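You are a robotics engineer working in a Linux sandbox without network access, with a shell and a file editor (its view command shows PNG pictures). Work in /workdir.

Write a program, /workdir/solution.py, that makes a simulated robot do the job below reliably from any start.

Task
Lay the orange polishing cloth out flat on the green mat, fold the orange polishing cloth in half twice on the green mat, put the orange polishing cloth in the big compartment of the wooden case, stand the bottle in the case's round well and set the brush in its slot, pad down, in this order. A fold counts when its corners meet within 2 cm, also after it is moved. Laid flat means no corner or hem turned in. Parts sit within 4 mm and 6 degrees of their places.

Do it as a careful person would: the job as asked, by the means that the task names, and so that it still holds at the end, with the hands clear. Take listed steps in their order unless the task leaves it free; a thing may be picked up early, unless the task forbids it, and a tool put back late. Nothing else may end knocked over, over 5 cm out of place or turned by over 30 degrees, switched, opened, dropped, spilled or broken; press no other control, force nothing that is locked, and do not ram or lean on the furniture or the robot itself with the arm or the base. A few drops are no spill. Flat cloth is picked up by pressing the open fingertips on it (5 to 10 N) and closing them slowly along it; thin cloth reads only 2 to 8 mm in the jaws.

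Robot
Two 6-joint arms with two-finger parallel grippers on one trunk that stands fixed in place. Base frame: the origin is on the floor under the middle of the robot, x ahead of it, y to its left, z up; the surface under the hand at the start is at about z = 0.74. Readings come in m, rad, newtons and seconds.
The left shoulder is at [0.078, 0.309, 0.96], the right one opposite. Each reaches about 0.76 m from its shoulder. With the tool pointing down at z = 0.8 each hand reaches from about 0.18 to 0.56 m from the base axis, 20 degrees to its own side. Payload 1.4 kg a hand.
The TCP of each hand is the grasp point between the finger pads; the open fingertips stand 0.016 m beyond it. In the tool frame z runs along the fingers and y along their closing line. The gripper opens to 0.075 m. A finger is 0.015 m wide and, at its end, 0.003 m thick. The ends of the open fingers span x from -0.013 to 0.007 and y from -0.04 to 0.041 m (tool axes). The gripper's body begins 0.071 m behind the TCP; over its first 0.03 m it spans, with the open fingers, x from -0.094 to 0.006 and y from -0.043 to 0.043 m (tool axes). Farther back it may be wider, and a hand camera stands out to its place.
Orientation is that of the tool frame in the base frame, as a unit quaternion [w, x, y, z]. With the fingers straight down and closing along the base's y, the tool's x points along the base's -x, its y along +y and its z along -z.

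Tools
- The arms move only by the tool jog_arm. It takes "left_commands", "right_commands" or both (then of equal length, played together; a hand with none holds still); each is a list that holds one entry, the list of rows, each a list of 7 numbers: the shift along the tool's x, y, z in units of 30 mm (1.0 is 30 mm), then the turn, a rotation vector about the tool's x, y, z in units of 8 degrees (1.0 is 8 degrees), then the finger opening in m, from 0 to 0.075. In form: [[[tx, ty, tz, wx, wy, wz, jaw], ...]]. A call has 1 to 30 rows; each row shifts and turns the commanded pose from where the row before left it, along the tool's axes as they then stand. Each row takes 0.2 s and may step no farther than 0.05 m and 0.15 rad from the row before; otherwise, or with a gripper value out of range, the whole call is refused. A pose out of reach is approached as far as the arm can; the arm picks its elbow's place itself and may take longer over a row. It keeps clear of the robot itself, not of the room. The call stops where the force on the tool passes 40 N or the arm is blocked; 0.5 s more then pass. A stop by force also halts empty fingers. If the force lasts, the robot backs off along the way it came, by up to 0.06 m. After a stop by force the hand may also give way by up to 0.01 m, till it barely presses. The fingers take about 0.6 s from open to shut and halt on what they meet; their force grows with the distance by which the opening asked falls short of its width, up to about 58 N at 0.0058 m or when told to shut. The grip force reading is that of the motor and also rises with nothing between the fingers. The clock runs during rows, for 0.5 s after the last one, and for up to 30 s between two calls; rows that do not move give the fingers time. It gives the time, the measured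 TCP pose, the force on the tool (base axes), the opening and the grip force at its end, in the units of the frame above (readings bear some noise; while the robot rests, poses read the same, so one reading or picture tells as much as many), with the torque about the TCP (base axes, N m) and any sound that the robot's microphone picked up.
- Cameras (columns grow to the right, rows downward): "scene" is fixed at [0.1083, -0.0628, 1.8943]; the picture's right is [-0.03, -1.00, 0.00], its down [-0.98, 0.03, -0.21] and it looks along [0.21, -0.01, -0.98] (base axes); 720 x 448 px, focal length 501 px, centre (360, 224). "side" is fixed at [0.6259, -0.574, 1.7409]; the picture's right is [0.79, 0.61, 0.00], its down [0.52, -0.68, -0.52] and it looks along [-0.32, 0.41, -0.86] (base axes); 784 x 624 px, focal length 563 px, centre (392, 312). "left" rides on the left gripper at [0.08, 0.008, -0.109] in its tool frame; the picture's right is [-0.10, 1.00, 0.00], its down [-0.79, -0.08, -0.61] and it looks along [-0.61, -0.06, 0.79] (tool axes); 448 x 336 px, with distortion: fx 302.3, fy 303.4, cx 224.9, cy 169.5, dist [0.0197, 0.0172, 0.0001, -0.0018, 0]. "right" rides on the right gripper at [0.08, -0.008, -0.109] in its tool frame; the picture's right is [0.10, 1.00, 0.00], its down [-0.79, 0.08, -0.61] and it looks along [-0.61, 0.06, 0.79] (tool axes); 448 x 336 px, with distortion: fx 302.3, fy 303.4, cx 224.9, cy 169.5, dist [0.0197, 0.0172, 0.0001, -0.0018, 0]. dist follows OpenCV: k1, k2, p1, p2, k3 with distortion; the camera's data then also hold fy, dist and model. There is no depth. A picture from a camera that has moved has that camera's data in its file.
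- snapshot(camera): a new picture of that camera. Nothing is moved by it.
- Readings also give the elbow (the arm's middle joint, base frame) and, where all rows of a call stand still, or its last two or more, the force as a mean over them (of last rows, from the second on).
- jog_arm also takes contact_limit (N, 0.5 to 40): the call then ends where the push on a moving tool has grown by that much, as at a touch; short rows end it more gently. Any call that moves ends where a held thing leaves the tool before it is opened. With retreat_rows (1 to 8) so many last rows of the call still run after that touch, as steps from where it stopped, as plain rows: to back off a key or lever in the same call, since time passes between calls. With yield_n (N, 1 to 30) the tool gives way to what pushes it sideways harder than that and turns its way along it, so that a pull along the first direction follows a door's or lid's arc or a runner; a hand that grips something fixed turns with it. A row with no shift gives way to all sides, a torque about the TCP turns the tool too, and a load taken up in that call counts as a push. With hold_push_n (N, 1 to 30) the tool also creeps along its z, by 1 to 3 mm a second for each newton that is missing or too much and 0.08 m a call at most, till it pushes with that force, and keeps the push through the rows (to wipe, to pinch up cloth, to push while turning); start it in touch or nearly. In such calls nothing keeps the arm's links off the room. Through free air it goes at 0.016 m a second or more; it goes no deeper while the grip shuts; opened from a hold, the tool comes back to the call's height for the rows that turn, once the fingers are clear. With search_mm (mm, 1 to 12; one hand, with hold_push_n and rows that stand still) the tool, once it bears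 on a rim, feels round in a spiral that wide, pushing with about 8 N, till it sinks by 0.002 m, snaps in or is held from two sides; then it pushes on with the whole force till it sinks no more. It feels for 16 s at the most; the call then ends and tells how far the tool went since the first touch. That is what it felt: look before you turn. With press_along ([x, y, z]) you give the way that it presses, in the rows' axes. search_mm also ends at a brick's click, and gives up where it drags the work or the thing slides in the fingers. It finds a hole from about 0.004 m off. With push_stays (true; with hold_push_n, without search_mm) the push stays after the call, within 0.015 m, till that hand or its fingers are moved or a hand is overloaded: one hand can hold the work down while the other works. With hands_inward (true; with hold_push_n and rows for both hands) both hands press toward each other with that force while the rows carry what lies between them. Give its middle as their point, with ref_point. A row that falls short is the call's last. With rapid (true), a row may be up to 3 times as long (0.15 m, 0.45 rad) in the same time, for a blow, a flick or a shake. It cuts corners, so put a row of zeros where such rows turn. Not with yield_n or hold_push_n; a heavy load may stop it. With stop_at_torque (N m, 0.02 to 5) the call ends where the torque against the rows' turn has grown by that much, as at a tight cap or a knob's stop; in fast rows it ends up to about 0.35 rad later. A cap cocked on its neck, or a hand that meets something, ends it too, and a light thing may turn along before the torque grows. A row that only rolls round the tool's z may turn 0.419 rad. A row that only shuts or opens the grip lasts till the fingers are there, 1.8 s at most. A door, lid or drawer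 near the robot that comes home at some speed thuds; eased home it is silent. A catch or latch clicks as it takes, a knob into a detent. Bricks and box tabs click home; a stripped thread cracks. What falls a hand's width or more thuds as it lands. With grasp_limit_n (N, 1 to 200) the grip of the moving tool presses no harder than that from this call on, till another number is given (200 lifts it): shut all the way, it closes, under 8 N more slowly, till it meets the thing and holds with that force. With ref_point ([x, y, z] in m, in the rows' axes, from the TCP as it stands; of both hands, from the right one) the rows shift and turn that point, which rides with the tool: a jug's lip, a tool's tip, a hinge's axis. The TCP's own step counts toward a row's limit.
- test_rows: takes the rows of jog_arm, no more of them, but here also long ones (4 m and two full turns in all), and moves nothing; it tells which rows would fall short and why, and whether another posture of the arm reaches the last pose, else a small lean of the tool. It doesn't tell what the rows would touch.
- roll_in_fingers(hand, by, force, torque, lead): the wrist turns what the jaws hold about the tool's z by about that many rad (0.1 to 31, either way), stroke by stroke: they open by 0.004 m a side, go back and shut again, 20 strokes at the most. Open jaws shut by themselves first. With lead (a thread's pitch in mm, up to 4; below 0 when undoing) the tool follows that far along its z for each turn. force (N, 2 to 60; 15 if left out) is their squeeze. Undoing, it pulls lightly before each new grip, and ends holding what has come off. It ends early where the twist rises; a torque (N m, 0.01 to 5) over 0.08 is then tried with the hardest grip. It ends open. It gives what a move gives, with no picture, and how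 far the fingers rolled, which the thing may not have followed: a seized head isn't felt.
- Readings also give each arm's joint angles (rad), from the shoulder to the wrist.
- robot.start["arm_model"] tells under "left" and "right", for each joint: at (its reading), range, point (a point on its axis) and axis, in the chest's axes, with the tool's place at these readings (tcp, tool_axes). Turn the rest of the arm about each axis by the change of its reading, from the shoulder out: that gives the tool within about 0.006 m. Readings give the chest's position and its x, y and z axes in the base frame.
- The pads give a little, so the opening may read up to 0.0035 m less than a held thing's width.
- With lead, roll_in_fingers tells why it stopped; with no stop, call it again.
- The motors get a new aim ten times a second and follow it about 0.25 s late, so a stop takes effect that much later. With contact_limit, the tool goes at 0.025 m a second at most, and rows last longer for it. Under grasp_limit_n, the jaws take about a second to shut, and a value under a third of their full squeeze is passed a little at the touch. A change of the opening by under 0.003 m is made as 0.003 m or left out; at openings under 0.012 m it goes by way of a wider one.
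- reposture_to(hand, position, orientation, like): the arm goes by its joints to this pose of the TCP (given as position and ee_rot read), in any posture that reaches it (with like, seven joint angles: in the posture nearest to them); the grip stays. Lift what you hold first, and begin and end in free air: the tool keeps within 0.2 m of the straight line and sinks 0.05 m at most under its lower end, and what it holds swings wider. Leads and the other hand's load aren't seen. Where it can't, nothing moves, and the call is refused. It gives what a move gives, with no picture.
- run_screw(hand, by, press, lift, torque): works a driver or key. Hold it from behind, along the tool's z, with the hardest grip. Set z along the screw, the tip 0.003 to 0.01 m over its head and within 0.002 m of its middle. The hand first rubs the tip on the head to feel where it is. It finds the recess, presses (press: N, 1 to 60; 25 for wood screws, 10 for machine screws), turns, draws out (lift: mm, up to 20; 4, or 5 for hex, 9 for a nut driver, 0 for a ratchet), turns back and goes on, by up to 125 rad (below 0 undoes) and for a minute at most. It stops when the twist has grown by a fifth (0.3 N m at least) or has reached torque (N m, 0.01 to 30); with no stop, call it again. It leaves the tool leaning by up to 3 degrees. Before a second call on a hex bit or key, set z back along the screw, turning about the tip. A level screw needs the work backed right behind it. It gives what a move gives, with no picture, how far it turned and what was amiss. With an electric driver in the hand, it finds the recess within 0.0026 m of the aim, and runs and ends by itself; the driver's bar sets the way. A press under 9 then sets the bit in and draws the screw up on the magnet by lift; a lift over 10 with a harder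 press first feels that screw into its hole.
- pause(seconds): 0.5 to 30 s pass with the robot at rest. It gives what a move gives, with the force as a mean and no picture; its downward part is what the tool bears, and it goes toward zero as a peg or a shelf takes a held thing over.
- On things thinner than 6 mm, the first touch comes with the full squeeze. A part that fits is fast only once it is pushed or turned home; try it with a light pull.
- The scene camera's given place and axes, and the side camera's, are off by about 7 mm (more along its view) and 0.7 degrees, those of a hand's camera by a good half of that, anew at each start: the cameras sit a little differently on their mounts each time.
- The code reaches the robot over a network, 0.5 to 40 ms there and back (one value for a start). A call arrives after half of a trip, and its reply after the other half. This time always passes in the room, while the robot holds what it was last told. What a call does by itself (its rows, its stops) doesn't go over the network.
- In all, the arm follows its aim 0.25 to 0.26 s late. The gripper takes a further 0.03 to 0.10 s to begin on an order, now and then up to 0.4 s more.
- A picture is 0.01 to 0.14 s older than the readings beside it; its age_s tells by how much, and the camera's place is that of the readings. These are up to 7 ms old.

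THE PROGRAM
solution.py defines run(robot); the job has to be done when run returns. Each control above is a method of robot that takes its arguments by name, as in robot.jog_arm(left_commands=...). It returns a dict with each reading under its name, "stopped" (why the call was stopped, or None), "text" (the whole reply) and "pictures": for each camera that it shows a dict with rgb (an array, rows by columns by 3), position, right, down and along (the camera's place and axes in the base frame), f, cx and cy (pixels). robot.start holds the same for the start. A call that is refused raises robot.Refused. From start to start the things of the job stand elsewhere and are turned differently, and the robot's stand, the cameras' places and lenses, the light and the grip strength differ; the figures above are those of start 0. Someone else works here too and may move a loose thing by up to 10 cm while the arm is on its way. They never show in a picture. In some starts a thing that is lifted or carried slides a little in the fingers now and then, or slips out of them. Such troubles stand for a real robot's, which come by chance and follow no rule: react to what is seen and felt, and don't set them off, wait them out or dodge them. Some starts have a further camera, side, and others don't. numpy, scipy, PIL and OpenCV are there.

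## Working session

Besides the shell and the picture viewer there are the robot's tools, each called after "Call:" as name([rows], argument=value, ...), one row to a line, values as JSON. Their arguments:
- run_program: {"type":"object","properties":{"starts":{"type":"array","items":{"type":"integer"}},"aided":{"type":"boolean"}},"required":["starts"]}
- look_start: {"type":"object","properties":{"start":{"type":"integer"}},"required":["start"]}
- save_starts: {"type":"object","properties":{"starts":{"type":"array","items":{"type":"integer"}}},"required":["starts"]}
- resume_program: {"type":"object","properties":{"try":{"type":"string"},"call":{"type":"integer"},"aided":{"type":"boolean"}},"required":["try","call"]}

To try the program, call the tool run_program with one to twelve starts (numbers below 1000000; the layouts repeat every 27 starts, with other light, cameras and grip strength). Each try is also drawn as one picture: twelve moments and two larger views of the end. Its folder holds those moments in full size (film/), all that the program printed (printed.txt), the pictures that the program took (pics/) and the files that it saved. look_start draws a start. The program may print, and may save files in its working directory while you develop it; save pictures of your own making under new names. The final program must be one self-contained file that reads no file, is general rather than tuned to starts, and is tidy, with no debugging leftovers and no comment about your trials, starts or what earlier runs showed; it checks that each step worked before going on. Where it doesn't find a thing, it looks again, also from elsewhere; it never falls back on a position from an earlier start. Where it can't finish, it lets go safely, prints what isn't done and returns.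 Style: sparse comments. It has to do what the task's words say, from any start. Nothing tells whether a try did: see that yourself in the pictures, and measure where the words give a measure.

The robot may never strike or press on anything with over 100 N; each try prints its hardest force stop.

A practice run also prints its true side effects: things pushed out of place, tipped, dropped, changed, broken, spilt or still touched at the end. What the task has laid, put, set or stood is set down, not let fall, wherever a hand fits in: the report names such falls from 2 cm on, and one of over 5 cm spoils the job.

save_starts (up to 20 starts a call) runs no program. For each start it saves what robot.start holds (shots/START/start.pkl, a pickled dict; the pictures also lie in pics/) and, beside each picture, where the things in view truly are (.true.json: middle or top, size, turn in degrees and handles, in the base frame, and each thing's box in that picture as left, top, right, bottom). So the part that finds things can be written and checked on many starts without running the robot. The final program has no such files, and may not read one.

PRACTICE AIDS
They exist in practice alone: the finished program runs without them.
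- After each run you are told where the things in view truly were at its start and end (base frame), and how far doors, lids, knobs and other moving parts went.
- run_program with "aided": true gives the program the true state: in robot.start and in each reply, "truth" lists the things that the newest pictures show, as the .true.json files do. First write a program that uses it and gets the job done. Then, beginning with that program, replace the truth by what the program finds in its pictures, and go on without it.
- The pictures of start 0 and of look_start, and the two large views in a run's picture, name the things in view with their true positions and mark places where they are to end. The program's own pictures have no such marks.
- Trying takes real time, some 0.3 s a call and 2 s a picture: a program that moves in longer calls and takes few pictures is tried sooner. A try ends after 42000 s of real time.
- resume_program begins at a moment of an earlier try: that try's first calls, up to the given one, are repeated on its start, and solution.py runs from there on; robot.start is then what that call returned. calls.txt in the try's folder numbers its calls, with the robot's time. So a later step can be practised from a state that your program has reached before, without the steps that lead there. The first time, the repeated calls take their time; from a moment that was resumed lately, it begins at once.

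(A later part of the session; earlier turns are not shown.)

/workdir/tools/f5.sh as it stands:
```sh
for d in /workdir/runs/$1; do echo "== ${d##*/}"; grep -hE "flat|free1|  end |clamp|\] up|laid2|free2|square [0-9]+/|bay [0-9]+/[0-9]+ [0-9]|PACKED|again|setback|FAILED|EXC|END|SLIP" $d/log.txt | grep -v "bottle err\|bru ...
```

```bash
cd /workdir && cat src/b_hands.py && cat src/dev.py && cat src/exp92.py && cat tools/lib.py && cat tools/f7.py
```

```text
# ---------------------------------------------------------------- fingertips on the table

POINT = np.array([0.005, 0, TIP])
HULL = np.array([[0.115, 0.03, -0.085], [0.115, -0.03, -0.085], [-0.094, 0.043, -0.071],
                 [-0.094, -0.043, -0.071], [0.006, 0.043, -0.071], [0.006, -0.043, -0.071]])
BALLS = np.array([[-0.01, 0, -0.035, 0.028], [-0.045, 0, -0.1, 0.055], [-0.045, 0, -0.165, 0.067],
                  [-0.05, 0, -0.23, 0.065], [0.085, 0, -0.11, 0.035]])
ROLL = 1.8
GAP = 0.046
LIGHT = 0.3


def tipped(xy, height, R):
    """The pose that puts the fingertips at this place."""
    return at(xy, height) - R @ POINT, R


def tip(arm):
    p, R = arm.pose
    return p + R @ POINT - at([0, 0])


def facing(R):
    """The yaw of an orientation, whatever its lean."""
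    axis = np.cross(R[:, 2], -UP)
    upright = rot(unit(axis) * np.arctan2(norm(axis), -R[2, 2])) @ R
    return heading(-upright[:, 0])


def clearance(rig, pose):
    """How far the gripper's body and camera keep off the table, the things on it and the trunk."""
    p, R = pose
    hull = p + HULL @ R.T - at([0, 0])
    gaps = hull[:, 2]
    for centre, half, top in rig.obstacles:
        gaps = np.minimum(gaps, np.maximum((np.abs(hull[:, :2] - centre) - half).max(1) - 0.012, hull[:, 2] - top))
    wrist, lens = p + R @ WRIST, p + R @ BALLS[4, :3]
    return np.array([gaps.min() - 0.008, max(wrist[0] - 0.22, wrist[2] - 1.03),
                     max(lens[0] - 0.2, lens[2] - 0.93, abs(lens[1]) - 0.38)])


def clear(rig, pose):
    return clearance(rig, pose).min() > 0


def apart(poses):
    """The gap between the two hands."""
    sets = []
    for arm, (p, R) in poses.items():
        pivots = arm.chain(arm.joints((p, R))[0])[1]
        sets.append((np.vstack([p + BALLS[:, :3] @ R.T, pivots[3], (pivots[2] + pivots[3]) / 2]),
                     np.r_[BALLS[:, 3], 0.053, 0.045]))
    (a, ra), (b, rb) = sets
    return (np.linalg.norm(a[:, None] - b, axis=2) - ra[:, None] - rb).min()


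def rollable(arm, xy, yaw):
    return arm.bearing(xy) + np.clip(wrap(yaw - arm.bearing(xy)), -ROLL, ROLL)


def reach(rig, arm, xy, height, yaw, least=0.0, skew=0.0):
    """Fingertips at this place, leaning by `least` or as much more as is needed; `skew` keeps the wrist to its side."""
    out = arm.bearing(xy) - arm.sign * skew
    axis = np.array([np.sin(out), -np.cos(out), 0])
    upright, best = tool(rollable(arm, xy, yaw)), None
    for tilt in np.r_[np.arange(least, 1.45, 0.04), np.arange(least - 0.04, -0.6, -0.04)]:
        pose = tipped(xy, height, rot(tilt * axis) @ upright)
        margin = arm.margin(pose) if clear(rig, pose) else -9
        if margin > 0.12:
            return pose
        if best is None or margin > best[0]:
            best = margin, pose
    return best[1]


def nearest(rig, arm, xy, height, R, beside=None):
    """Fingertips at this place, the tool turned from R no more than joints, trunk and the other hand's pose demand."""
    ideal = tipped(xy, height, R)
    shift, turned = arm.nominal(ideal)[0] - ideal[0], arm.nominal(ideal)[1]

    def misses(change):
        pose = tipped(xy, height, rot(change) @ R)
        room = apart({arm: pose, rig.other(arm): beside}) - 0.03 if beside else 0
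        slack = arm.joints((pose[0] + shift, rot(change) @ turned))[1] - 0.12
        return np.r_[change * [1, 1, 1.5], 15 * np.minimum(np.r_[slack, 6 * clearance(rig, pose), 6 * room], 0)]

    return tipped(xy, height, rot(least_squares(misses, np.zeros(3), xtol=1e-3).x) @ R)


def carry(rig, paths, speed=0.2, least=0.3, skew=0.0, **options):
    """Takes fingertips through waypoints (x, y, height, yaw); `least` and `skew` hold for both hands, or come in pairs."""
    least, skew = (dict(zip(rig.arms, np.broadcast_to(value, 2))) for value in (least, skew))
    last = {arm: np.r_[arm.aim[0] + arm.aim[1] @ POINT - at([0, 0]), facing(arm.aim[1])] for arm in paths}
    tilt = {arm: np.arccos(min(1, -arm.aim[1][2, 2])) for arm in paths}
    goals = {arm: [] for arm in paths}
    for i in range(max(len(path) for path in paths.values())):
        ends = {arm: np.array(path[min(i, len(path) - 1)], float) for arm, path in paths.items()}
        for arm in paths:
            for w in (last[arm], ends[arm]):
                w[3] = rollable(arm, w, w[3])
        count = max(max(norm(ends[a][:3] - last[a][:3]) / (0.2 * speed), abs(ends[a][3] - last[a][3]) / 0.11)
                    for a in paths)
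        count = max(1, int(np.ceil(count)))
        for arm, k in product(paths, range(count)):
            w = last[arm] + (ends[arm] - last[arm]) * (k + 1) / count
            tilt[arm] += np.clip(least[arm] - tilt[arm], -0.07, 0.07)
            goals[arm].append(reach(rig, arm, w[:2], w[2], w[3], tilt[arm], skew[arm]))
        last = ends
    return rig.move(goals, speed=0.21, **options)


def pinch_tool(rig, arm, xy, ridge, slack=0.7, least=0.0, beside=None, flips=(0, np.pi)):
    """An orientation that sets both fingertips down, about `ridge` running between them, or None."""
    out, other = arm.bearing(xy), rig.other(arm)
    options = product(flips, np.linspace(-slack, slack, 2 * int(slack / 0.1) + 1), np.arange(least, 0.66, 0.05))
    options = sorted(options, key=lambda o: 2 * abs(o[1]) + 1.2 * o[2] + 0.3 * abs(wrap(ridge + o[0] + o[1] - out)))
    for (margin, room), (flip, turn, tilt) in product(((0.1, 0.04), (0.1, 0.015), (0.04, 0.015)), options):
        yaw = ridge + flip + turn
        if abs(wrap(yaw - out)) < ROLL + 0.15 * (len(flips) == 1):
            R = tool(yaw, tilt * np.sign(np.cos(yaw - out)))
            low = tipped(xy, 0, R)
            if (arm.margin(low) > margin and arm.margin(tipped(xy, 0.03, R)) > margin - 0.02 and clear(rig, low)
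                    and apart({arm: low, other: beside or other.aim}) > room):
                return R
    return None


def hover(rig, places, gap, height=0.07):
    """Holds each hand over its place so that its camera has the place in sight."""
    poses = {}
    for arm, (xy, R) in places.items():
        sight = R @ unit([-0.36, 0, 1])
        p = at(xy) - R @ arm.lens
        poses[arm] = p + sight * (TABLE + height - (p + R @ POINT)[2]) / sight[2], R
        if arm.margin(poses[arm]) < 0.02 or not clear(rig, poses[arm]):
            poses[arm] = reach(rig, arm, xy, height, facing(R), np.arccos(min(1, -R[2, 2])))
    return rig.swing(poses, jaw=gap)


def pinch(rig, places, gap=GAP, push=6.0, floor=0.0, ease=0.0, light=LIGHT):
    """Each arm presses its open fingertips on the cloth at its (xy, orientation) and shuts them.
    At the opening `ease` they stop pressing: the ridge then stands, and stays in their middle."""
    def bear(steps):
        rig.send({arm: [(arm.pressing(tipped(xy, floor, R), force), jaw) for force, jaw in steps]
                  for arm, (xy, R) in places.items()})

    down = {arm: [tipped(xy, floor + h, R) for h in (0.03, 0.008)] for arm, (xy, R) in places.items()}
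    if not rig.move(down, speed=0.12, jaw=gap):
        return None
    bear([(force, gap) for force in np.linspace(0, push, 4)])
    if ease:
        bear([(push, jaw) for jaw in np.linspace(gap, ease, int((gap - ease) / 0.005) + 1)[1:]] + [(light, ease)] * 3)
        bear([(light, jaw) for jaw in np.linspace(ease, 0, 5)[1:]])
    else:
        rig.grip(list(places), 0, 4 if gap < 0.061 and push < 9 else 12)
    rig.move({arm: tipped(xy, floor + 0.015, R) for arm, (xy, R) in places.items()}, speed=0.1)
    return all([clasps(arm) for arm in places])


def clasps(arm):
    """Whether there is cloth in the shut jaws; if so, each move from now on watches that it stays."""
    arm.holding = CLOTH if arm.width > CLOTH else 0.0
    return bool(arm.holding)


def unclasp(rig, arms, gap):
    for arm in arms:
        arm.holding = 0.0
    rig.grip(arms, gap, 2)


def back_off(rig, arms):
    """Draws each hand back along its fingers and up."""
    poses = {arm: arm.aim for arm in arms if tip(arm)[2] < 0.13}
    if poses:
        rig.swing({arm: (p - 0.04 * R[:, 2] + UP * max(0.01, 0.06 - tip(arm)[2]), R) for arm, (p, R) in poses.items()})


def let_go(rig, arms, gap=0.025):
    unclasp(rig, arms, gap)
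    back_off(rig, arms)


def iron(rig, places, gap, push):
    """Undoes a pinch: the fingertips bear lightly on the cloth and spread it as they open."""
    rig.move({arm: tipped(xy, 0.006, R) for arm, (xy, R) in places.items()}, speed=0.1)
    for arm in places:
        arm.holding = 0.0
    rig.send({arm: [(arm.pressing(tipped(xy, 0, R), push), t * gap) for t in (0, 0, 0.25, 0.5, 0.75, 1, 1)]
              for arm, (xy, R) in places.items()})
    rig.move({arm: [tipped(xy, h, R) for h in (0.01, 0.04)] for arm, (xy, R) in places.items()}, speed=0.12)


def stroke(rig, strokes):
    """Each arm sets its shut fingertips on the cloth and drags it along its (from, to)."""
    def along(arm, share, height):
        start, end = strokes[arm]
        return nearest(rig, arm, start + (end - start) * share, height, tools[arm])

    tools = {}
    for arm, (start, end) in strokes.items():
        far = max(start, end, key=lambda xy: norm(xy - arm.base))
        yaw = arm.bearing(far) - 1.5 * arm.sign * (norm(far - arm.base) > 0.57)
        tools[arm] = reach(rig, arm, far, 0.01, yaw, 0.3)[1]
    above = {arm: reach(rig, arm, strokes[arm][0], 0.06, facing(R), np.arccos(-R[2, 2])) for arm, R in tools.items()}
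    stages = above, *({arm: along(arm, share, 0) for arm in tools} for share in (0, 1))
    must(min(map(apart, stages)) > 0.015, "there is no room for both hands")
    must(rig.swing(above, jaw=0))
    must(rig.move({arm: [along(arm, 0, height) for height in (0.03, 0.006)] for arm in tools}, speed=0.12))
    count = 1 + int(max(norm(end - start) for start, end in strokes.values()) / 0.01)
    shares = np.r_[0, 0, np.arange(1, count + 1) / count, 1]
    must(rig.send({arm: [(arm.pressing(along(arm, t, 0), 3.0), 0) for t in shares] for arm in tools}))
    rig.move({arm: [along(arm, 1, height) for height in (0.01, 0.03)] for arm in tools}, speed=0.12)
    rig.park()


# ---- DEV
import pickle, base64, time as _time
np.set_printoptions(precision=3, suppress=True, linewidth=170)
import builtins
def print(*a, **k):
    with open('log.txt', 'a') as f: builtins.print(*a, file=f, **k)
LIMIT = 600
class Spy:
    def __init__(s, robot):
        s.r = robot; s.start = robot.start; s.Refused = robot.Refused; s.truth = {}; s.n = 0; s.t = 0
        s.note(robot.start)
    def note(s, r):
        for x in r.get('truth', []): s.truth[x['name']] = x
        s.t = r.get('time', s.t)
    def __getattr__(s, k):
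        def f(**kw):
            if s.t > LIMIT: raise Failed('dev limit')
            r = getattr(s.r, k)(**kw); s.n += 1; s.note(r)
            if k == 'jog_arm':
                for l in r['text'].split('\n'):
                    if 'out of reach' in l: print('   !', s.n, l[:170])
                if r['stopped'] and 'contact_limit' not in kw: print('   ! stopped', s.n, r['stopped'][11:90], [f.name for f in __import__('traceback').extract_stack()][-5:-2], r['left_wrist_force'], r['right_wrist_force'], r['left_position'], r['right_position'])
            return r
        return f
def tru(rig, P):
    P = np.array(P, float); m = np.array(rig.robot.truth['green mat']['top'])
    P[..., :2] = (P[..., :2] - m[:2]) @ rig.mat.R[:2, :2].T + rig.mat.centre
    return P
def own(rig): return tru(rig, rig.robot.truth['orange polishing cloth']['own_corners'])
def mm(v): return np.round(np.asarray(v) * 1000).astype(int).tolist()
_states = {}
def checkpoint(rig, **extra):
    _states[rig.robot.n] = dict(mat=(rig.mat.centre, rig.mat.yaw), fixed=rig.fixed, wood=rig.wood, obstacles=rig.obstacles, case=rig.case and (rig.case.p, rig.case.R), extra=extra, truth=dict(rig.robot.truth),
        arms=[(a.error, a.command, a.jaw, a.holding, a.body) for a in rig.arms])
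    pickle.dump(_states, open('state.pkl', 'wb'))
def say(rig, what, look=False, **extra):
    if look: keep(rig, what, rig.overview()[::-1])
    checkpoint(rig, **extra)
    t = rig.robot.truth.get('orange polishing cloth')
    if t is None or what in ('over', 'stowed', 'cal'): print('[%d %.0fs] %s' % (rig.robot.n, rig.robot.t, what)); return
    print('[%d %.0fs] %s open %.2f top %d' % (rig.robot.n, rig.robot.t, what, t['lies_open'], 1000 * (t['top_z'] - TABLE)),
          str(mm(own(rig) - at(rig.mat.centre))).replace(' ', ''), 'w', mm([a.width * 10 for a in rig.arms]))
    if t['top_z'] < 0.7: raise Failed('fell')
def begin(robot):
    rig = Rig(Spy(robot))
    if RESUME:
        now = np.r_[rig.left.reading[0], rig.right.reading[0]]
        def off(z):
            a, b = z[1]['truth'].get('orange polishing cloth'), rig.robot.truth.get('orange polishing cloth')
            return norm(np.r_[z[1]['arms'][0][1][0], z[1]['arms'][1][1][0]] - now) + (norm(np.array(a['own_corners']) - b['own_corners']) if b else 0)
        n, s = min(pickle.loads(base64.b64decode(RESUME)), key=off)
        if 'orange polishing cloth' not in rig.robot.truth:
            rig.robot.snapshot(camera='scene'); n, s = min(pickle.loads(base64.b64decode(RESUME)), key=off); n += 1
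        rig.mat = Mat(*s['mat']); rig.fixed = s['fixed']; rig.robot.n = n
        rig.robot.truth = {**s['truth'], **rig.robot.truth}
        for a, z in zip(rig.arms, s['arms']): a.error, a.command, a.jaw, a.holding, a.body = z
        for a in rig.arms: a.error = np.r_[a.error, 0, 0, 0][:20]; a.holding *= not (a.holding < 0.001 and a.width > 0.015)
        rig.wood, rig.obstacles = s['wood'], s['obstacles']
        rig.order = s.get('order', [0, 1, 2, 3]); rig.extra = s['extra']; rig.edge = -0.185
        if s.get('case'): rig.case = Case(*s['case'])
        if not any(a.holding for a in rig.arms) and all(tip(a)[2] > 0.15 for a in rig.arms):
            for a in rig.arms: a.astray = True; a.command = a.nominal(rig.home(a))
            rig.park()
    else:
        rig.calibrate(); say(rig, 'cal')
    return rig
real_run = run
def spreadof(rig):
    c = own(rig); return '%d/%d' % (mm(np.linalg.norm(c[:, None, :2] - c[:, :2], axis=2).max()), mm(np.linalg.norm(c[:, None] - c, axis=2).max()))
def run(robot):
    try: main(robot)
    except Exception:
        import traceback; print('EXC', traceback.format_exc().strip().split('\n')[-1], [(f.name, f.lineno) for f in traceback.extract_tb(__import__('sys').exc_info()[2])][1:-2])
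_data = []; _moved = []
def keep(rig, label, views, **extra):
    t = rig.robot.truth.get('orange polishing cloth')
    _data.append(dict(label=label, n=rig.robot.n, views=[dict(v.__dict__) for v in views], mat=(rig.mat.centre, rig.mat.yaw), own=own(rig) if t else None,
                      truth=dict(rig.robot.truth), tips=[tip(a) if a.holding else None for a in rig.arms], **extra))
    pickle.dump(_data[-1], open('d%03d.pkl' % len(_data), 'wb'))
def tell(rig, what, thing, view=None):
    name = {'Bottle': 'cleaner bottle', 'Brush': 'record brush', 'Case': 'wooden case'}[type(thing).__name__]
    t = rig.robot.truth.get(name)
    if view is not None: keep(rig, what, [view], thing=(type(thing).__name__, thing.p, thing.R))
    if t is None: print('  [%d] %s %s' % (rig.robot.n, what, name), mm(thing.p), 's%.2f' % thing.score); return
    c = thing.p + thing.R[:, 2] * {'Bottle': 0.049, 'Brush': 0.015, 'Case': 0.018}[type(thing).__name__]
    T = tru(rig, t['centre'])
    cs = rig.robot.truth.get('wooden case')
    print('  [%d] %-9s %-6s err %s s%.2f tilt %.1f/%s yaw %.1f/%s' % (rig.robot.n, what, name.split()[-1], np.round((c - T) * 1000, 1), thing.score, np.degrees(np.arccos(min(1, thing.R[2, 2]))), t['tilt'],
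          np.degrees(heading(thing.R[:, 0]) - rig.mat.yaw), t['yaw'] + 90), 'in case', mm(np.array(t['centre']) - [*cs['centre'][:2], TABLE]) if cs else '')
def shot(rig, arm, label): keep(rig, label, [rig.look(arm)])
def all3(rig, label, third='side'):
    for cam in (rig.left, rig.right, third if third in rig.fixed else 'scene'): shot(rig, cam, label)
def closeups(rig, what):
    rig.park(); views = rig.overview()[::-1]
    c = at(tru(rig, rig.robot.truth['orange polishing cloth']['centre']))
    keep(rig, what, views + [inspect(rig, rig.left, c, 0.17)])
    rig.park(); say(rig, what)

def rel(rig, name, yaw, cam=None):
    shot(rig, cam or rig.right, 'f'); checkpoint(rig); c = own(rig); Rz = rot([0, 0, yaw])
    c = c[getattr(rig, 'order', [0, 1, 2, 3])]
    print('  [%d] %-6s' % (rig.robot.n, name), spreadof(rig), str(mm(((c[1:] - c[0]) @ Rz))).replace(' ', ''), 'b', mm([*rig.mat.local(c[0]), c[0, 2] - TABLE]))
def ordered(rig):
    c = rig.mat.local(own(rig)); c -= c.mean(0)
    rig.order = [int(np.argmax(c @ k)) for k in ((1, 1), (-1, 1), (-1, -1), (1, -1))]
def gauge(rig, what):
    if not rig.robot.truth: return
    rig.robot.snapshot(camera='side' if 'side' in rig.fixed else 'scene'); c = own(rig)
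    print('   gauge', what, '%d' % (100 * np.linalg.norm(c[:, None] - c, axis=2).sum() / 2 / 1.708), 'low', mm(c[:, 2].min() - TABLE))
def main(robot):
    global LIMIT
    LIMIT = 850
    rig = begin(robot); locate_case(rig)
    try:
      for attempt in range(20):
        try:
            shape = spread(rig, attempt > 0); say(rig, 'flat')
            LIMIT += 200
            try:
                fold_and_pack(rig, shape); say(rig, 'PACKED True %s' % spreadof(rig))
            finally: LIMIT -= 200
        except Setback as s: print('  again', s)
        if rig.robot.t > LIMIT - 130: break
        if not any(arm.holding for arm in rig.arms): fetch(rig)
    except Failed as f: print('FAILED', f)
    LIMIT = rig.robot.t + 260
    put_down(rig)
    stow(rig, Bottle); stow(rig, Brush)
    print('END', is_stowed(rig, Bottle)); rig.park()
import pickle,glob
_s=''.join(open('/workdir/src/%s.py'%p).read() for p in 'a_core b_hands c_see d_spread e_fold f_things g_stow'.split())
exec(_s)
def mk(d):
    v=View.__new__(View); v.__dict__.update(d); return v
def recs(d,*labels):
    for f in sorted(glob.glob(d+'/d[0-9]*.pkl')):
        r=pickle.load(open(f,'rb'))
        if r['label'] in labels: r['run']=d.rstrip('/').split('/')[-1].replace('_start',':'); yield r
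def sheet(ims,cols,name='t'):
    ims=list(ims)
    while len(ims)%cols: ims.append(ims[0]*0)
    cv2.imwrite('/workdir/view/%s.png'%name,np.vstack([np.hstack(ims[i:i+cols]) for i in range(0,len(ims),cols)]))
def mm(v): return np.round(np.asarray(v)*1000).astype(int).tolist()
import sys; sys.path.insert(0,'/workdir/tools')
from lib import *
ims=[]
for d in sorted(glob.glob('/workdir/runs/'+sys.argv[1])):
    L=open(d+'/log.txt').read(); R=list(recs(d,'sq','bay')); last=None
    for r in R:
        if last==r['label'] and r['n']-n<60: continue
        if r['label']=='bay' and last!='sq': continue
        last,n=r['label'],r['n']
        v=mk(r['views'][0]); t=r['truth']['orange polishing cloth']; c=np.array(t['centre'][:2])-r['truth']['green mat']['top'][:2]+r['mat'][0]
        if r['label']=='bay' and c[1]-r['mat'][0][1]<0.2: continue
        g=Grid(c,0.09,0.0006); im=v.sample(v.rgb[...,::-1],g.points(0.006+0.01*(last=='bay')))[::-1,::-1]
        im=np.clip((im-im[100:200,100:200].mean((0,1)))*2+im[100:200,100:200].mean((0,1)),0,255).astype(np.uint8).copy()
        o=r['own']
        for p in 300-g.cell(o): cv2.circle(im,(int(p[1]),int(p[0])),2,(255,0,0),-1)
        cv2.putText(im,'%s %d s%d'%(r['run'],r['n'],mm(np.linalg.norm(o[:,None]-o,axis=2).max())),(3,12),0,0.4,(255,255,255),1); ims.append(im)
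sheet(ims,6)
```

```bash
cd /workdir && python3 tools/f7.py '261_*' && sh tools/f5.sh '261_*' | head -120; cat runs/261_start114/log.txt | tail -30
```

```text
== 261_start108
[143 212s] flat|[160] free1 255/255 [[-1,3,8],[-7,-249,2],[-7,-252,0]]|end 44 0 o11 0.10|clamp w 20|[181] up w 20 0.00 [[-33,-12,7],[-33,9,20]]|[184] laid2 23/29 [[1,5,5],[-4,-3,29],[-11,-15,15]]|[186] free2 19/19 [[1,5,4],[-5,12,5],[-13,-5,6]]|square 19/19 16 [137, 134]|square 19/19 15 [140, 139]|square 18/19 14 [140, 141]|bay 37/37 14 [151, 141] [81, 72]|[247 377s] PACKED True 37/37|[448 733s] flat|[465] free1 252/252 [[1,4,4],[3,-248,11],[0,-248,0]]|end 52 0 o11 0.10|clamp w 16|MISS|end 40 -3 o11 0.10|clamp w 26|[504] up w 28 0.00 [[-14,-26,-9],[-23,-26,12]]|[507] laid2 41/49 [[-3,-2,4],[-6,-28,33],[2,-41,26]]|[509] free2 14/26 [[-4,-2,5],[-13,5,17],[-10,-8,23]]|square 14/26 14 [140, 141]|square 14/26 17 [138, 140]|square 15/26 14 [145, 137]|bay 25/29 13 [150, 132] [76, 67]|[570 929s] PACKED True 25/29|END True|
== 261_start109
[135 216s] flat|fold_once was out of reach|[161] free1 256/256 [[-9,7,0],[-9,-248,3],[-5,-249,0]]|end 44 0 o17 -0.01|fold_twice was out of reach|end 52 0 o17 0.01|fold_twice was out of reach|end 40 -3 o17 0.01|fold_twice was out of reach|end 48 4 o17 0.01|fold_twice was out of reach|end 44 0 o17 0.01|fold_twice was out of reach|end 52 0 o17 0.01|fold_twice was out of reach|end 40 -3 o17 0.01|fold_twice was out of reach|again the hands did not get hold of the cloth|[457 794s] flat|fold_once was out of reach|fold_once was out of reach|[492] free1 257/257 [[1,-5,0],[-3,-257,9],[-3,-256,-1]]|end 48 4 o17 0.05|clamp w 16|MISS|end 44 0 o17 0.05|clamp w 18|[531] up w 18 1.00 [[-39,-97,-94],[-40,0,11]]|MISS|end 52 0 o17 0.04|fold_twice was out of reach|end 40 -3 o17 0.04|fold_twice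 was out of reach|end 48 4 o17 0.04|fold_twice was out of reach|end 44 0 o17 0.04|fold_twice was out of reach|end 52 0 o17 0.04|fold_twice was out of reach|again the hands did not get hold of the cloth|END True|
== 261_start110
[194 329s] flat|[211] free1 255/255 [[4,-8,1],[5,-255,7],[4,-252,1]]|end 44 0 o0 0.10|clamp w 18|[232] up w 20 0.00 [[-29,0,11],[-33,2,13]]|[235] laid2 34/52 [[2,-5,1],[6,-27,32],[19,-27,40]]|[237] free2 21/21 [[2,-5,1],[10,14,0],[3,0,8]]|square 21/21 9 [131, 136]|square 20/20 12 [141, 130]|square 20/20 11 [140, 136]|bay 14/15 8 [141, 137] [80, 84]|again does not lie folded in the case|[441 746s] flat|[458] free1 253/253 [[3,2,2],[11,-248,8],[12,-251,2]]|end 52 0 o0 0.10|clamp w 22|[479] up w 22 0.00 [[-30,-13,13],[-32,5,15]]|[482] laid2 43/46 [[2,2,2],[14,-23,35],[10,-41,17]]|[484] free2 34/34 [[2,2,0],[15,30,0],[15,24,6]]|square 34/34 11 [138, 140]|square 34/34 9 [143, 137]|square 35/35 8 [136, 142]|bay 35/35 9 [147, 137] [86, 80]|again does not lie folded in the case|END True|
== 261_start113
[238 388s] flat|[255] free1 258/258 [[-5,8,0],[4,-248,0],[9,-250,0]]|end 44 0 o0 0.10|clamp w 16|MISS|end 52 0 o0 0.10|clamp w 22|[294] up w 22 0.00 [[-30,-7,14],[-38,-9,17]]|[297] laid2 44/58 [[-3,7,1],[2,-37,39],[3,-30,31]]|[299] free2 38/39 [[-3,7,0],[8,37,9],[10,23,10]]|square 38/39 18 [148, 135]|square 38/38 14 [144, 132]|square 38/39 13 [130, 145]|bay 11/15 5 [135, 135] [75, 68]|[360 590s] PACKED True 11/15|[453 759s] flat|[470] free1 255/255 [[6,-10,18],[8,-255,6],[4,-252,0]]|end 40 -3 o0 0.10|clamp w 19|[491] up w 19 0.00 [[9,-30,-20],[-32,-1,9]]|[494] laid2 69/72 [[6,-11,18],[1,-35,30],[32,-61,21]]|[496] free2 43/48 [[1,-5,11],[2,9,9],[22,-29,32]]|square 43/48 16 [131, 135]|square 34/40 18 [137, 132]|square 30/36 13 [137, 137]|bay 38/42 8 [140, 144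] [85, 74]|again does not lie folded in the case|EXC <run_path>.Failed: dev limit [('main', 2444), ('stow', 2273), ('move', 562), ('send', 535)]|
== 261_start114
Trying again: a move was cut short|[250 445s] flat|[267] free1 251/251 [[-2,0,1],[-1,-251,4],[0,-251,3]]|end 44 0 o0 0.10|clamp w 16|MISS|end 52 0 o0 0.10|clamp w 18|[306] up w 16 1.00 [[-22,-100,-87],[-32,-2,11]]|MISS|end 40 -3 o0 0.10|clamp w 18|[329] up w 18 0.00 [[-4,-24,1],[-30,-8,9]]|[332] laid2 51/58 [[-3,0,1],[-2,-4,14],[23,-44,28]]|[334] free2 14/15 [[-3,0,1],[-4,-1,2],[7,-9,7]]|square 14/15 17 [128, 131]|square 14/14 14 [129, 130]|square 12/13 19 [128, 135]|again NM|FAILED dev limit|EXC <run_path>.Failed: the bottle would not go into its place []|
== 261_start116
[146 222s] flat|[163] free1 256/256 [[0,-3,1],[0,-256,0],[-2,-252,0]]|end 44 0 o0 0.10|clamp w 17|MISS|end 52 0 o0 0.10|clamp w 17|MISS|end 40 -3 o0 0.10|clamp w 15|MISS|end 48 4 o0 0.10|clamp w 15|MISS|end 44 0 o0 0.10|clamp w 17|MISS|end 52 0 o0 0.10|clamp w 17|MISS|end 40 -3 o0 0.10|clamp w 19|[292] up w 19 0.67 [[7,-92,-77],[-4,-12,12]]|MISS|again the hands did not get hold of the cloth|[457 752s] flat|[474] free1 255/255 [[4,3,1],[2,-248,4],[5,-252,0]]|end 48 4 o0 0.10|clamp w 17|MISS|end 44 0 o0 0.10|clamp w 20|[513] up w 20 0.00 [[-31,1,20],[-35,4,16]]|[516] laid2 16/41 [[3,3,1],[3,-11,32],[7,-13,38]]|[518] free2 13/13 [[3,3,0],[3,13,1],[3,10,4]]|square 13/13 8 [134, 131]|square 12/12 15 [133, 134]|square 12/12 12 [132, 137]|bay 4/5 5 [135, 132] [75, 68]|[579 942s] PACKED True 4/5|EXC <run_path>.Failed: dev limit [('main', 2444), ('stow', 2256), ('locate', 2088), ('inspect', 2059)]|
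== 261_start117
[178 271s] flat|[195] free1 253/253 [[2,-2,0],[-4,-251,1],[-3,-253,-7]]|end 44 0 o5 0.10|clamp w 26|[216] up w 25 0.00 [[-21,-24,-5],[-35,0,16]]|[219] laid2 33/40 [[2,-2,0],[13,4,29],[8,-29,26]]|[221] free2 24/24 [[3,-1,1],[7,23,0],[9,11,17]]|square 24/24 14 [135, 134]|square 24/24 17 [138, 132]|square 24/24 16 [136, 136]|bay 18/22 8 [139, 138] [76, 72]|[282 446s] PACKED True 18/22|[403 667s] flat|[420] free1 254/254 [[-2,-5,-2],[-6,-254,-7],[-7,-249,-7]]|end 52 0 o5 0.10|clamp w 16|MISS|end 40 -3 o5 0.10|clamp w 0|MISS|end 48 4 o5 0.10|clamp w 25|[477] up w 25 0.00 [[-15,-22,4],[-32,-3,29]]|[480] laid2 49/50 [[-2,-4,0],[3,-13,43],[7,-48,8]]|[482] free2 33/33 [[-2,-4,0],[7,28,3],[4,14,12]]|square 33/33 15 [139, 134]|square 33/33 15 [141, 131]|square 32/32 14 [140, 133]|bay 14/16 8 [143, 137] [75, 77]|[543 893s] PACKED True 14/16|END True|
== 261_start122
[225 381s] flat|[242] free1 252/252 [[-1,-1,0],[3,-251,6],[3,-252,2]]|end 44 0 o2 0.10|clamp w 22|[263] up w 22 0.00 [[-16,-16,9],[-35,1,15]]|[266] laid2 57/58 [[-1,0,1],[5,-38,41],[8,-56,14]]|[268] free2 58/66 [[-1,0,1],[7,-8,48],[-5,-58,6]]|square 58/59 10 [112, 133]|square 62/63 10 [113, 130]|square 63/64 10 [137, 113]|bay 28/28 8 [145, 138] [80, 73]|[329 556s] PACKED True 28/28|[485 830s] flat|fold_once missed the middle|fold_once missed the middle|fold_once missed the middle|fold_once missed the middle|[578] free1 252/252 [[4,1,5],[9,-247,-3],[9,-251,-4]]|end 52 0 o2 0.10|clamp w 21|[599] up w 21 0.00 [[-30,-17,15],[-34,2,13]]|[602] laid2 26/41 [[4,1,6],[-2,-16,30],[0,-25,33]]|[604] free2 10/12 [[4,2,4],[-2,10,6],[-1,7,7]]|square 10/12 6 [136, 129]|square 9/11 10 [135, 132]|FAILED dev limit|END True|
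== 261_start124
wipe a move was cut short|wipe a move was cut short|[180 287s] flat|[197] free1 257/257 [[0,6,5],[-4,-247,8],[-4,-251,5]]|end 44 0 o0 0.10|clamp w 17|MISS|end 52 0 o0 0.10|clamp w 22|[236] up w 22 0.00 [[-5,-3,9],[-26,16,21]]|[239] laid2 39/46 [[1,5,5],[9,13,32],[35,-13,26]]|[241] free2 31/32 [[1,5,1],[1,27,0],[26,17,11]]|square 31/32 21 [138, 133]|square 29/31 18 [131, 137]|square 27/28 18 [137, 136]|again NM|wipe a move was cut short|[511 823s] flat|[528] free1 247/247 [[4,-13,9],[1,-247,3],[1,-247,-9]]|end 40 -3 o0 0.10|clamp w 20|[549] up w 21 0.00 [[-31,-8,7],[-33,3,14]]|[552] laid2 12/20 [[0,-6,7],[3,1,20],[-1,-10,16]]|[554] free2 16/16 [[-3,-4,1],[0,12,2],[-3,-3,8]]|square 16/16 18 [132, 132]|square 15/16 18 [136, 130]|square 15/16 20 [134, 137]|again NM|END True|
== 261_start128
[128 201s] flat|[145] free1 254/254 [[1,0,1],[4,-246,-3],[2,-254,-4]]|end 44 0 o0 0.10|clamp w 19|[166] up w 19 0.00 [[-29,-13,16],[-30,-11,9]]|[169] laid2 32/46 [[2,0,1],[1,-30,28],[1,-32,33]]|[171] free2 3/18 [[2,-1,1],[1,2,16],[1,1,18]]|square 3/18 14 [131, 135]|square 51/51 26 [158, 132]|square 40/40 21 [133, 158]|again NM|[492 817s] flat|[509] free1 255/255 [[1,0,1],[7,-247,1],[6,-255,-1]]|end 52 0 o0 0.10|clamp w 15|MISS|end 40 -3 o0 0.10|clamp w 13|MISS|again lies askew|END True|
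== 261_start129
[331 610s] flat|fold_once was out of reach|[357] free1 257/258 [[-16,-7,2],[-16,-257,9],[-18,-251,8]]|end 44 0 o10 0.10|clamp w 19|[378] up w 22 0.00 [[-12,-25,-5],[-32,-9,-5]]|[381] laid2 56/57 [[-16,-5,3],[-21,-40,15],[-1,-56,10]]|[383] free2 31/32 [[-16,-5,0],[-12,26,7],[-17,0,14]]|square 31/32 17 [150, 136]|square 31/32 14 [154, 134]|square 30/31 16 [134, 150]|again NM|END True|
== 261_start131
[191 312s] flat|[208] free1 258/258 [[9,-15,10],[-2,-258,-1],[-3,-253,-2]]|end 44 0 o5 0.10|clamp w 17|MISS|end 52 0 o5 0.10|clamp w 7|MISS|end 40 -3 o5 0.10|clamp w 17|MISS|end 48 4 o5 0.10|clamp w 24|[283] up w 24 0.00 [[12,-40,-26],[-37,-20,17]]|[286] laid2 85/86 [[-2,-23,7],[-8,-36,33],[44,-73,12]]|[288] free2 94/94 [[-3,-21,7],[-12,4,11],[48,-69,15]]|square 94/94 18 [136, 137]|square 92/92 15 [135, 139]|square 94/95 16 [140, 136]|bay 95/95 8 [152, 141] [79, 77]|[349 563s] PACKED True 95/95|FAILED dev limit|END True|
  [554] near      bottle err [-4.   1.2 -0. ] s0.65 tilt 0.0/0 yaw 18.3/123.0 in case [74, 238, 49]
     settle 0 [-1.4 12.3  0.8]
  [562] coarse    bottle err [-1.2  2.   0. ] s0.66 tilt 0.0/0 yaw 0.0/121.0 in case [77, 230, 49]
  [564] close     bottle err [-3.2 -0.7  0. ] s0.63 tilt 0.0/0 yaw -0.2/121.0 in case [77, 230, 49]
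      band [-0.647 -0.986 -1.434] 0.63 0.54
   tilt 0.3 True
      band [-0.851 -1.099 -1.768] 0.65 0.56
  [566] near      bottle err [-4.2  0.5  0. ] s0.65 tilt 0.0/0 yaw 17.3/121.0 in case [77, 230, 49]
      band [-0.838 -1.116 -1.739] 0.65 0.55
  [568] near      bottle err [-4.4  0.2  0. ] s0.65 tilt 0.0/0 yaw 17.3/121.0 in case [77, 230, 49]
     settle 0 [-0.5 11.9 -0.3]
  [576] coarse    bottle err [-0.7  2.6  0. ] s0.66 tilt 0.0/0 yaw 0.0/128.0 in case [79, 228, 49]
  [578] close     bottle err [-3.  0. -0.] s0.63 tilt 0.0/0 yaw 1.1/128.0 in case [79, 228, 49]
      band [-0.628 -0.999 -1.547] 0.63 0.52
   tilt 0.3 True
      band [-0.743 -1.094 -1.649] 0.65 0.55
  [580] near      bottle err [-4.1  1.8 -0. ] s0.65 tilt 0.0/0 yaw 17.0/128.0 in case [79, 228, 49]
      band [-0.792 -1.1   -1.716] 0.65 0.58
  [582] near      bottle err [-4.7  1.2 -0. ] s0.65 tilt 0.0/0 yaw 17.0/128.0 in case [79, 228, 49]
     settle 0 [-0.8 12.4 -0.2]
  [590] coarse    bottle err [-0.7  0.7  0. ] s0.70 tilt 0.0/0 yaw 0.0/122.0 in case [78, 233, 49]
  [592] close     bottle err [-2.7 -0.5  0. ] s0.63 tilt 0.0/0 yaw -0.2/122.0 in case [78, 233, 49]
      band [-0.618 -1.004 -1.497] 0.63 0.54
   tilt 0.3 True
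      band [-0.753 -1.094 -1.637] 0.64 0.55
  [594] near      bottle err [-3.1  0.6  0. ] s0.64 tilt 0.0/0 yaw 17.6/122.0 in case [78, 233, 49]
      band [-0.838 -1.107 -1.775] 0.65 0.57
  [596] near      bottle err [-4.   0.6  0. ] s0.65 tilt 0.0/0 yaw 17.6/122.0 in case [78, 233, 49]
     settle 0 [ 0.9 12.9  0.8]
EXC <run_path>.Failed: the bottle would not go into its place []
```

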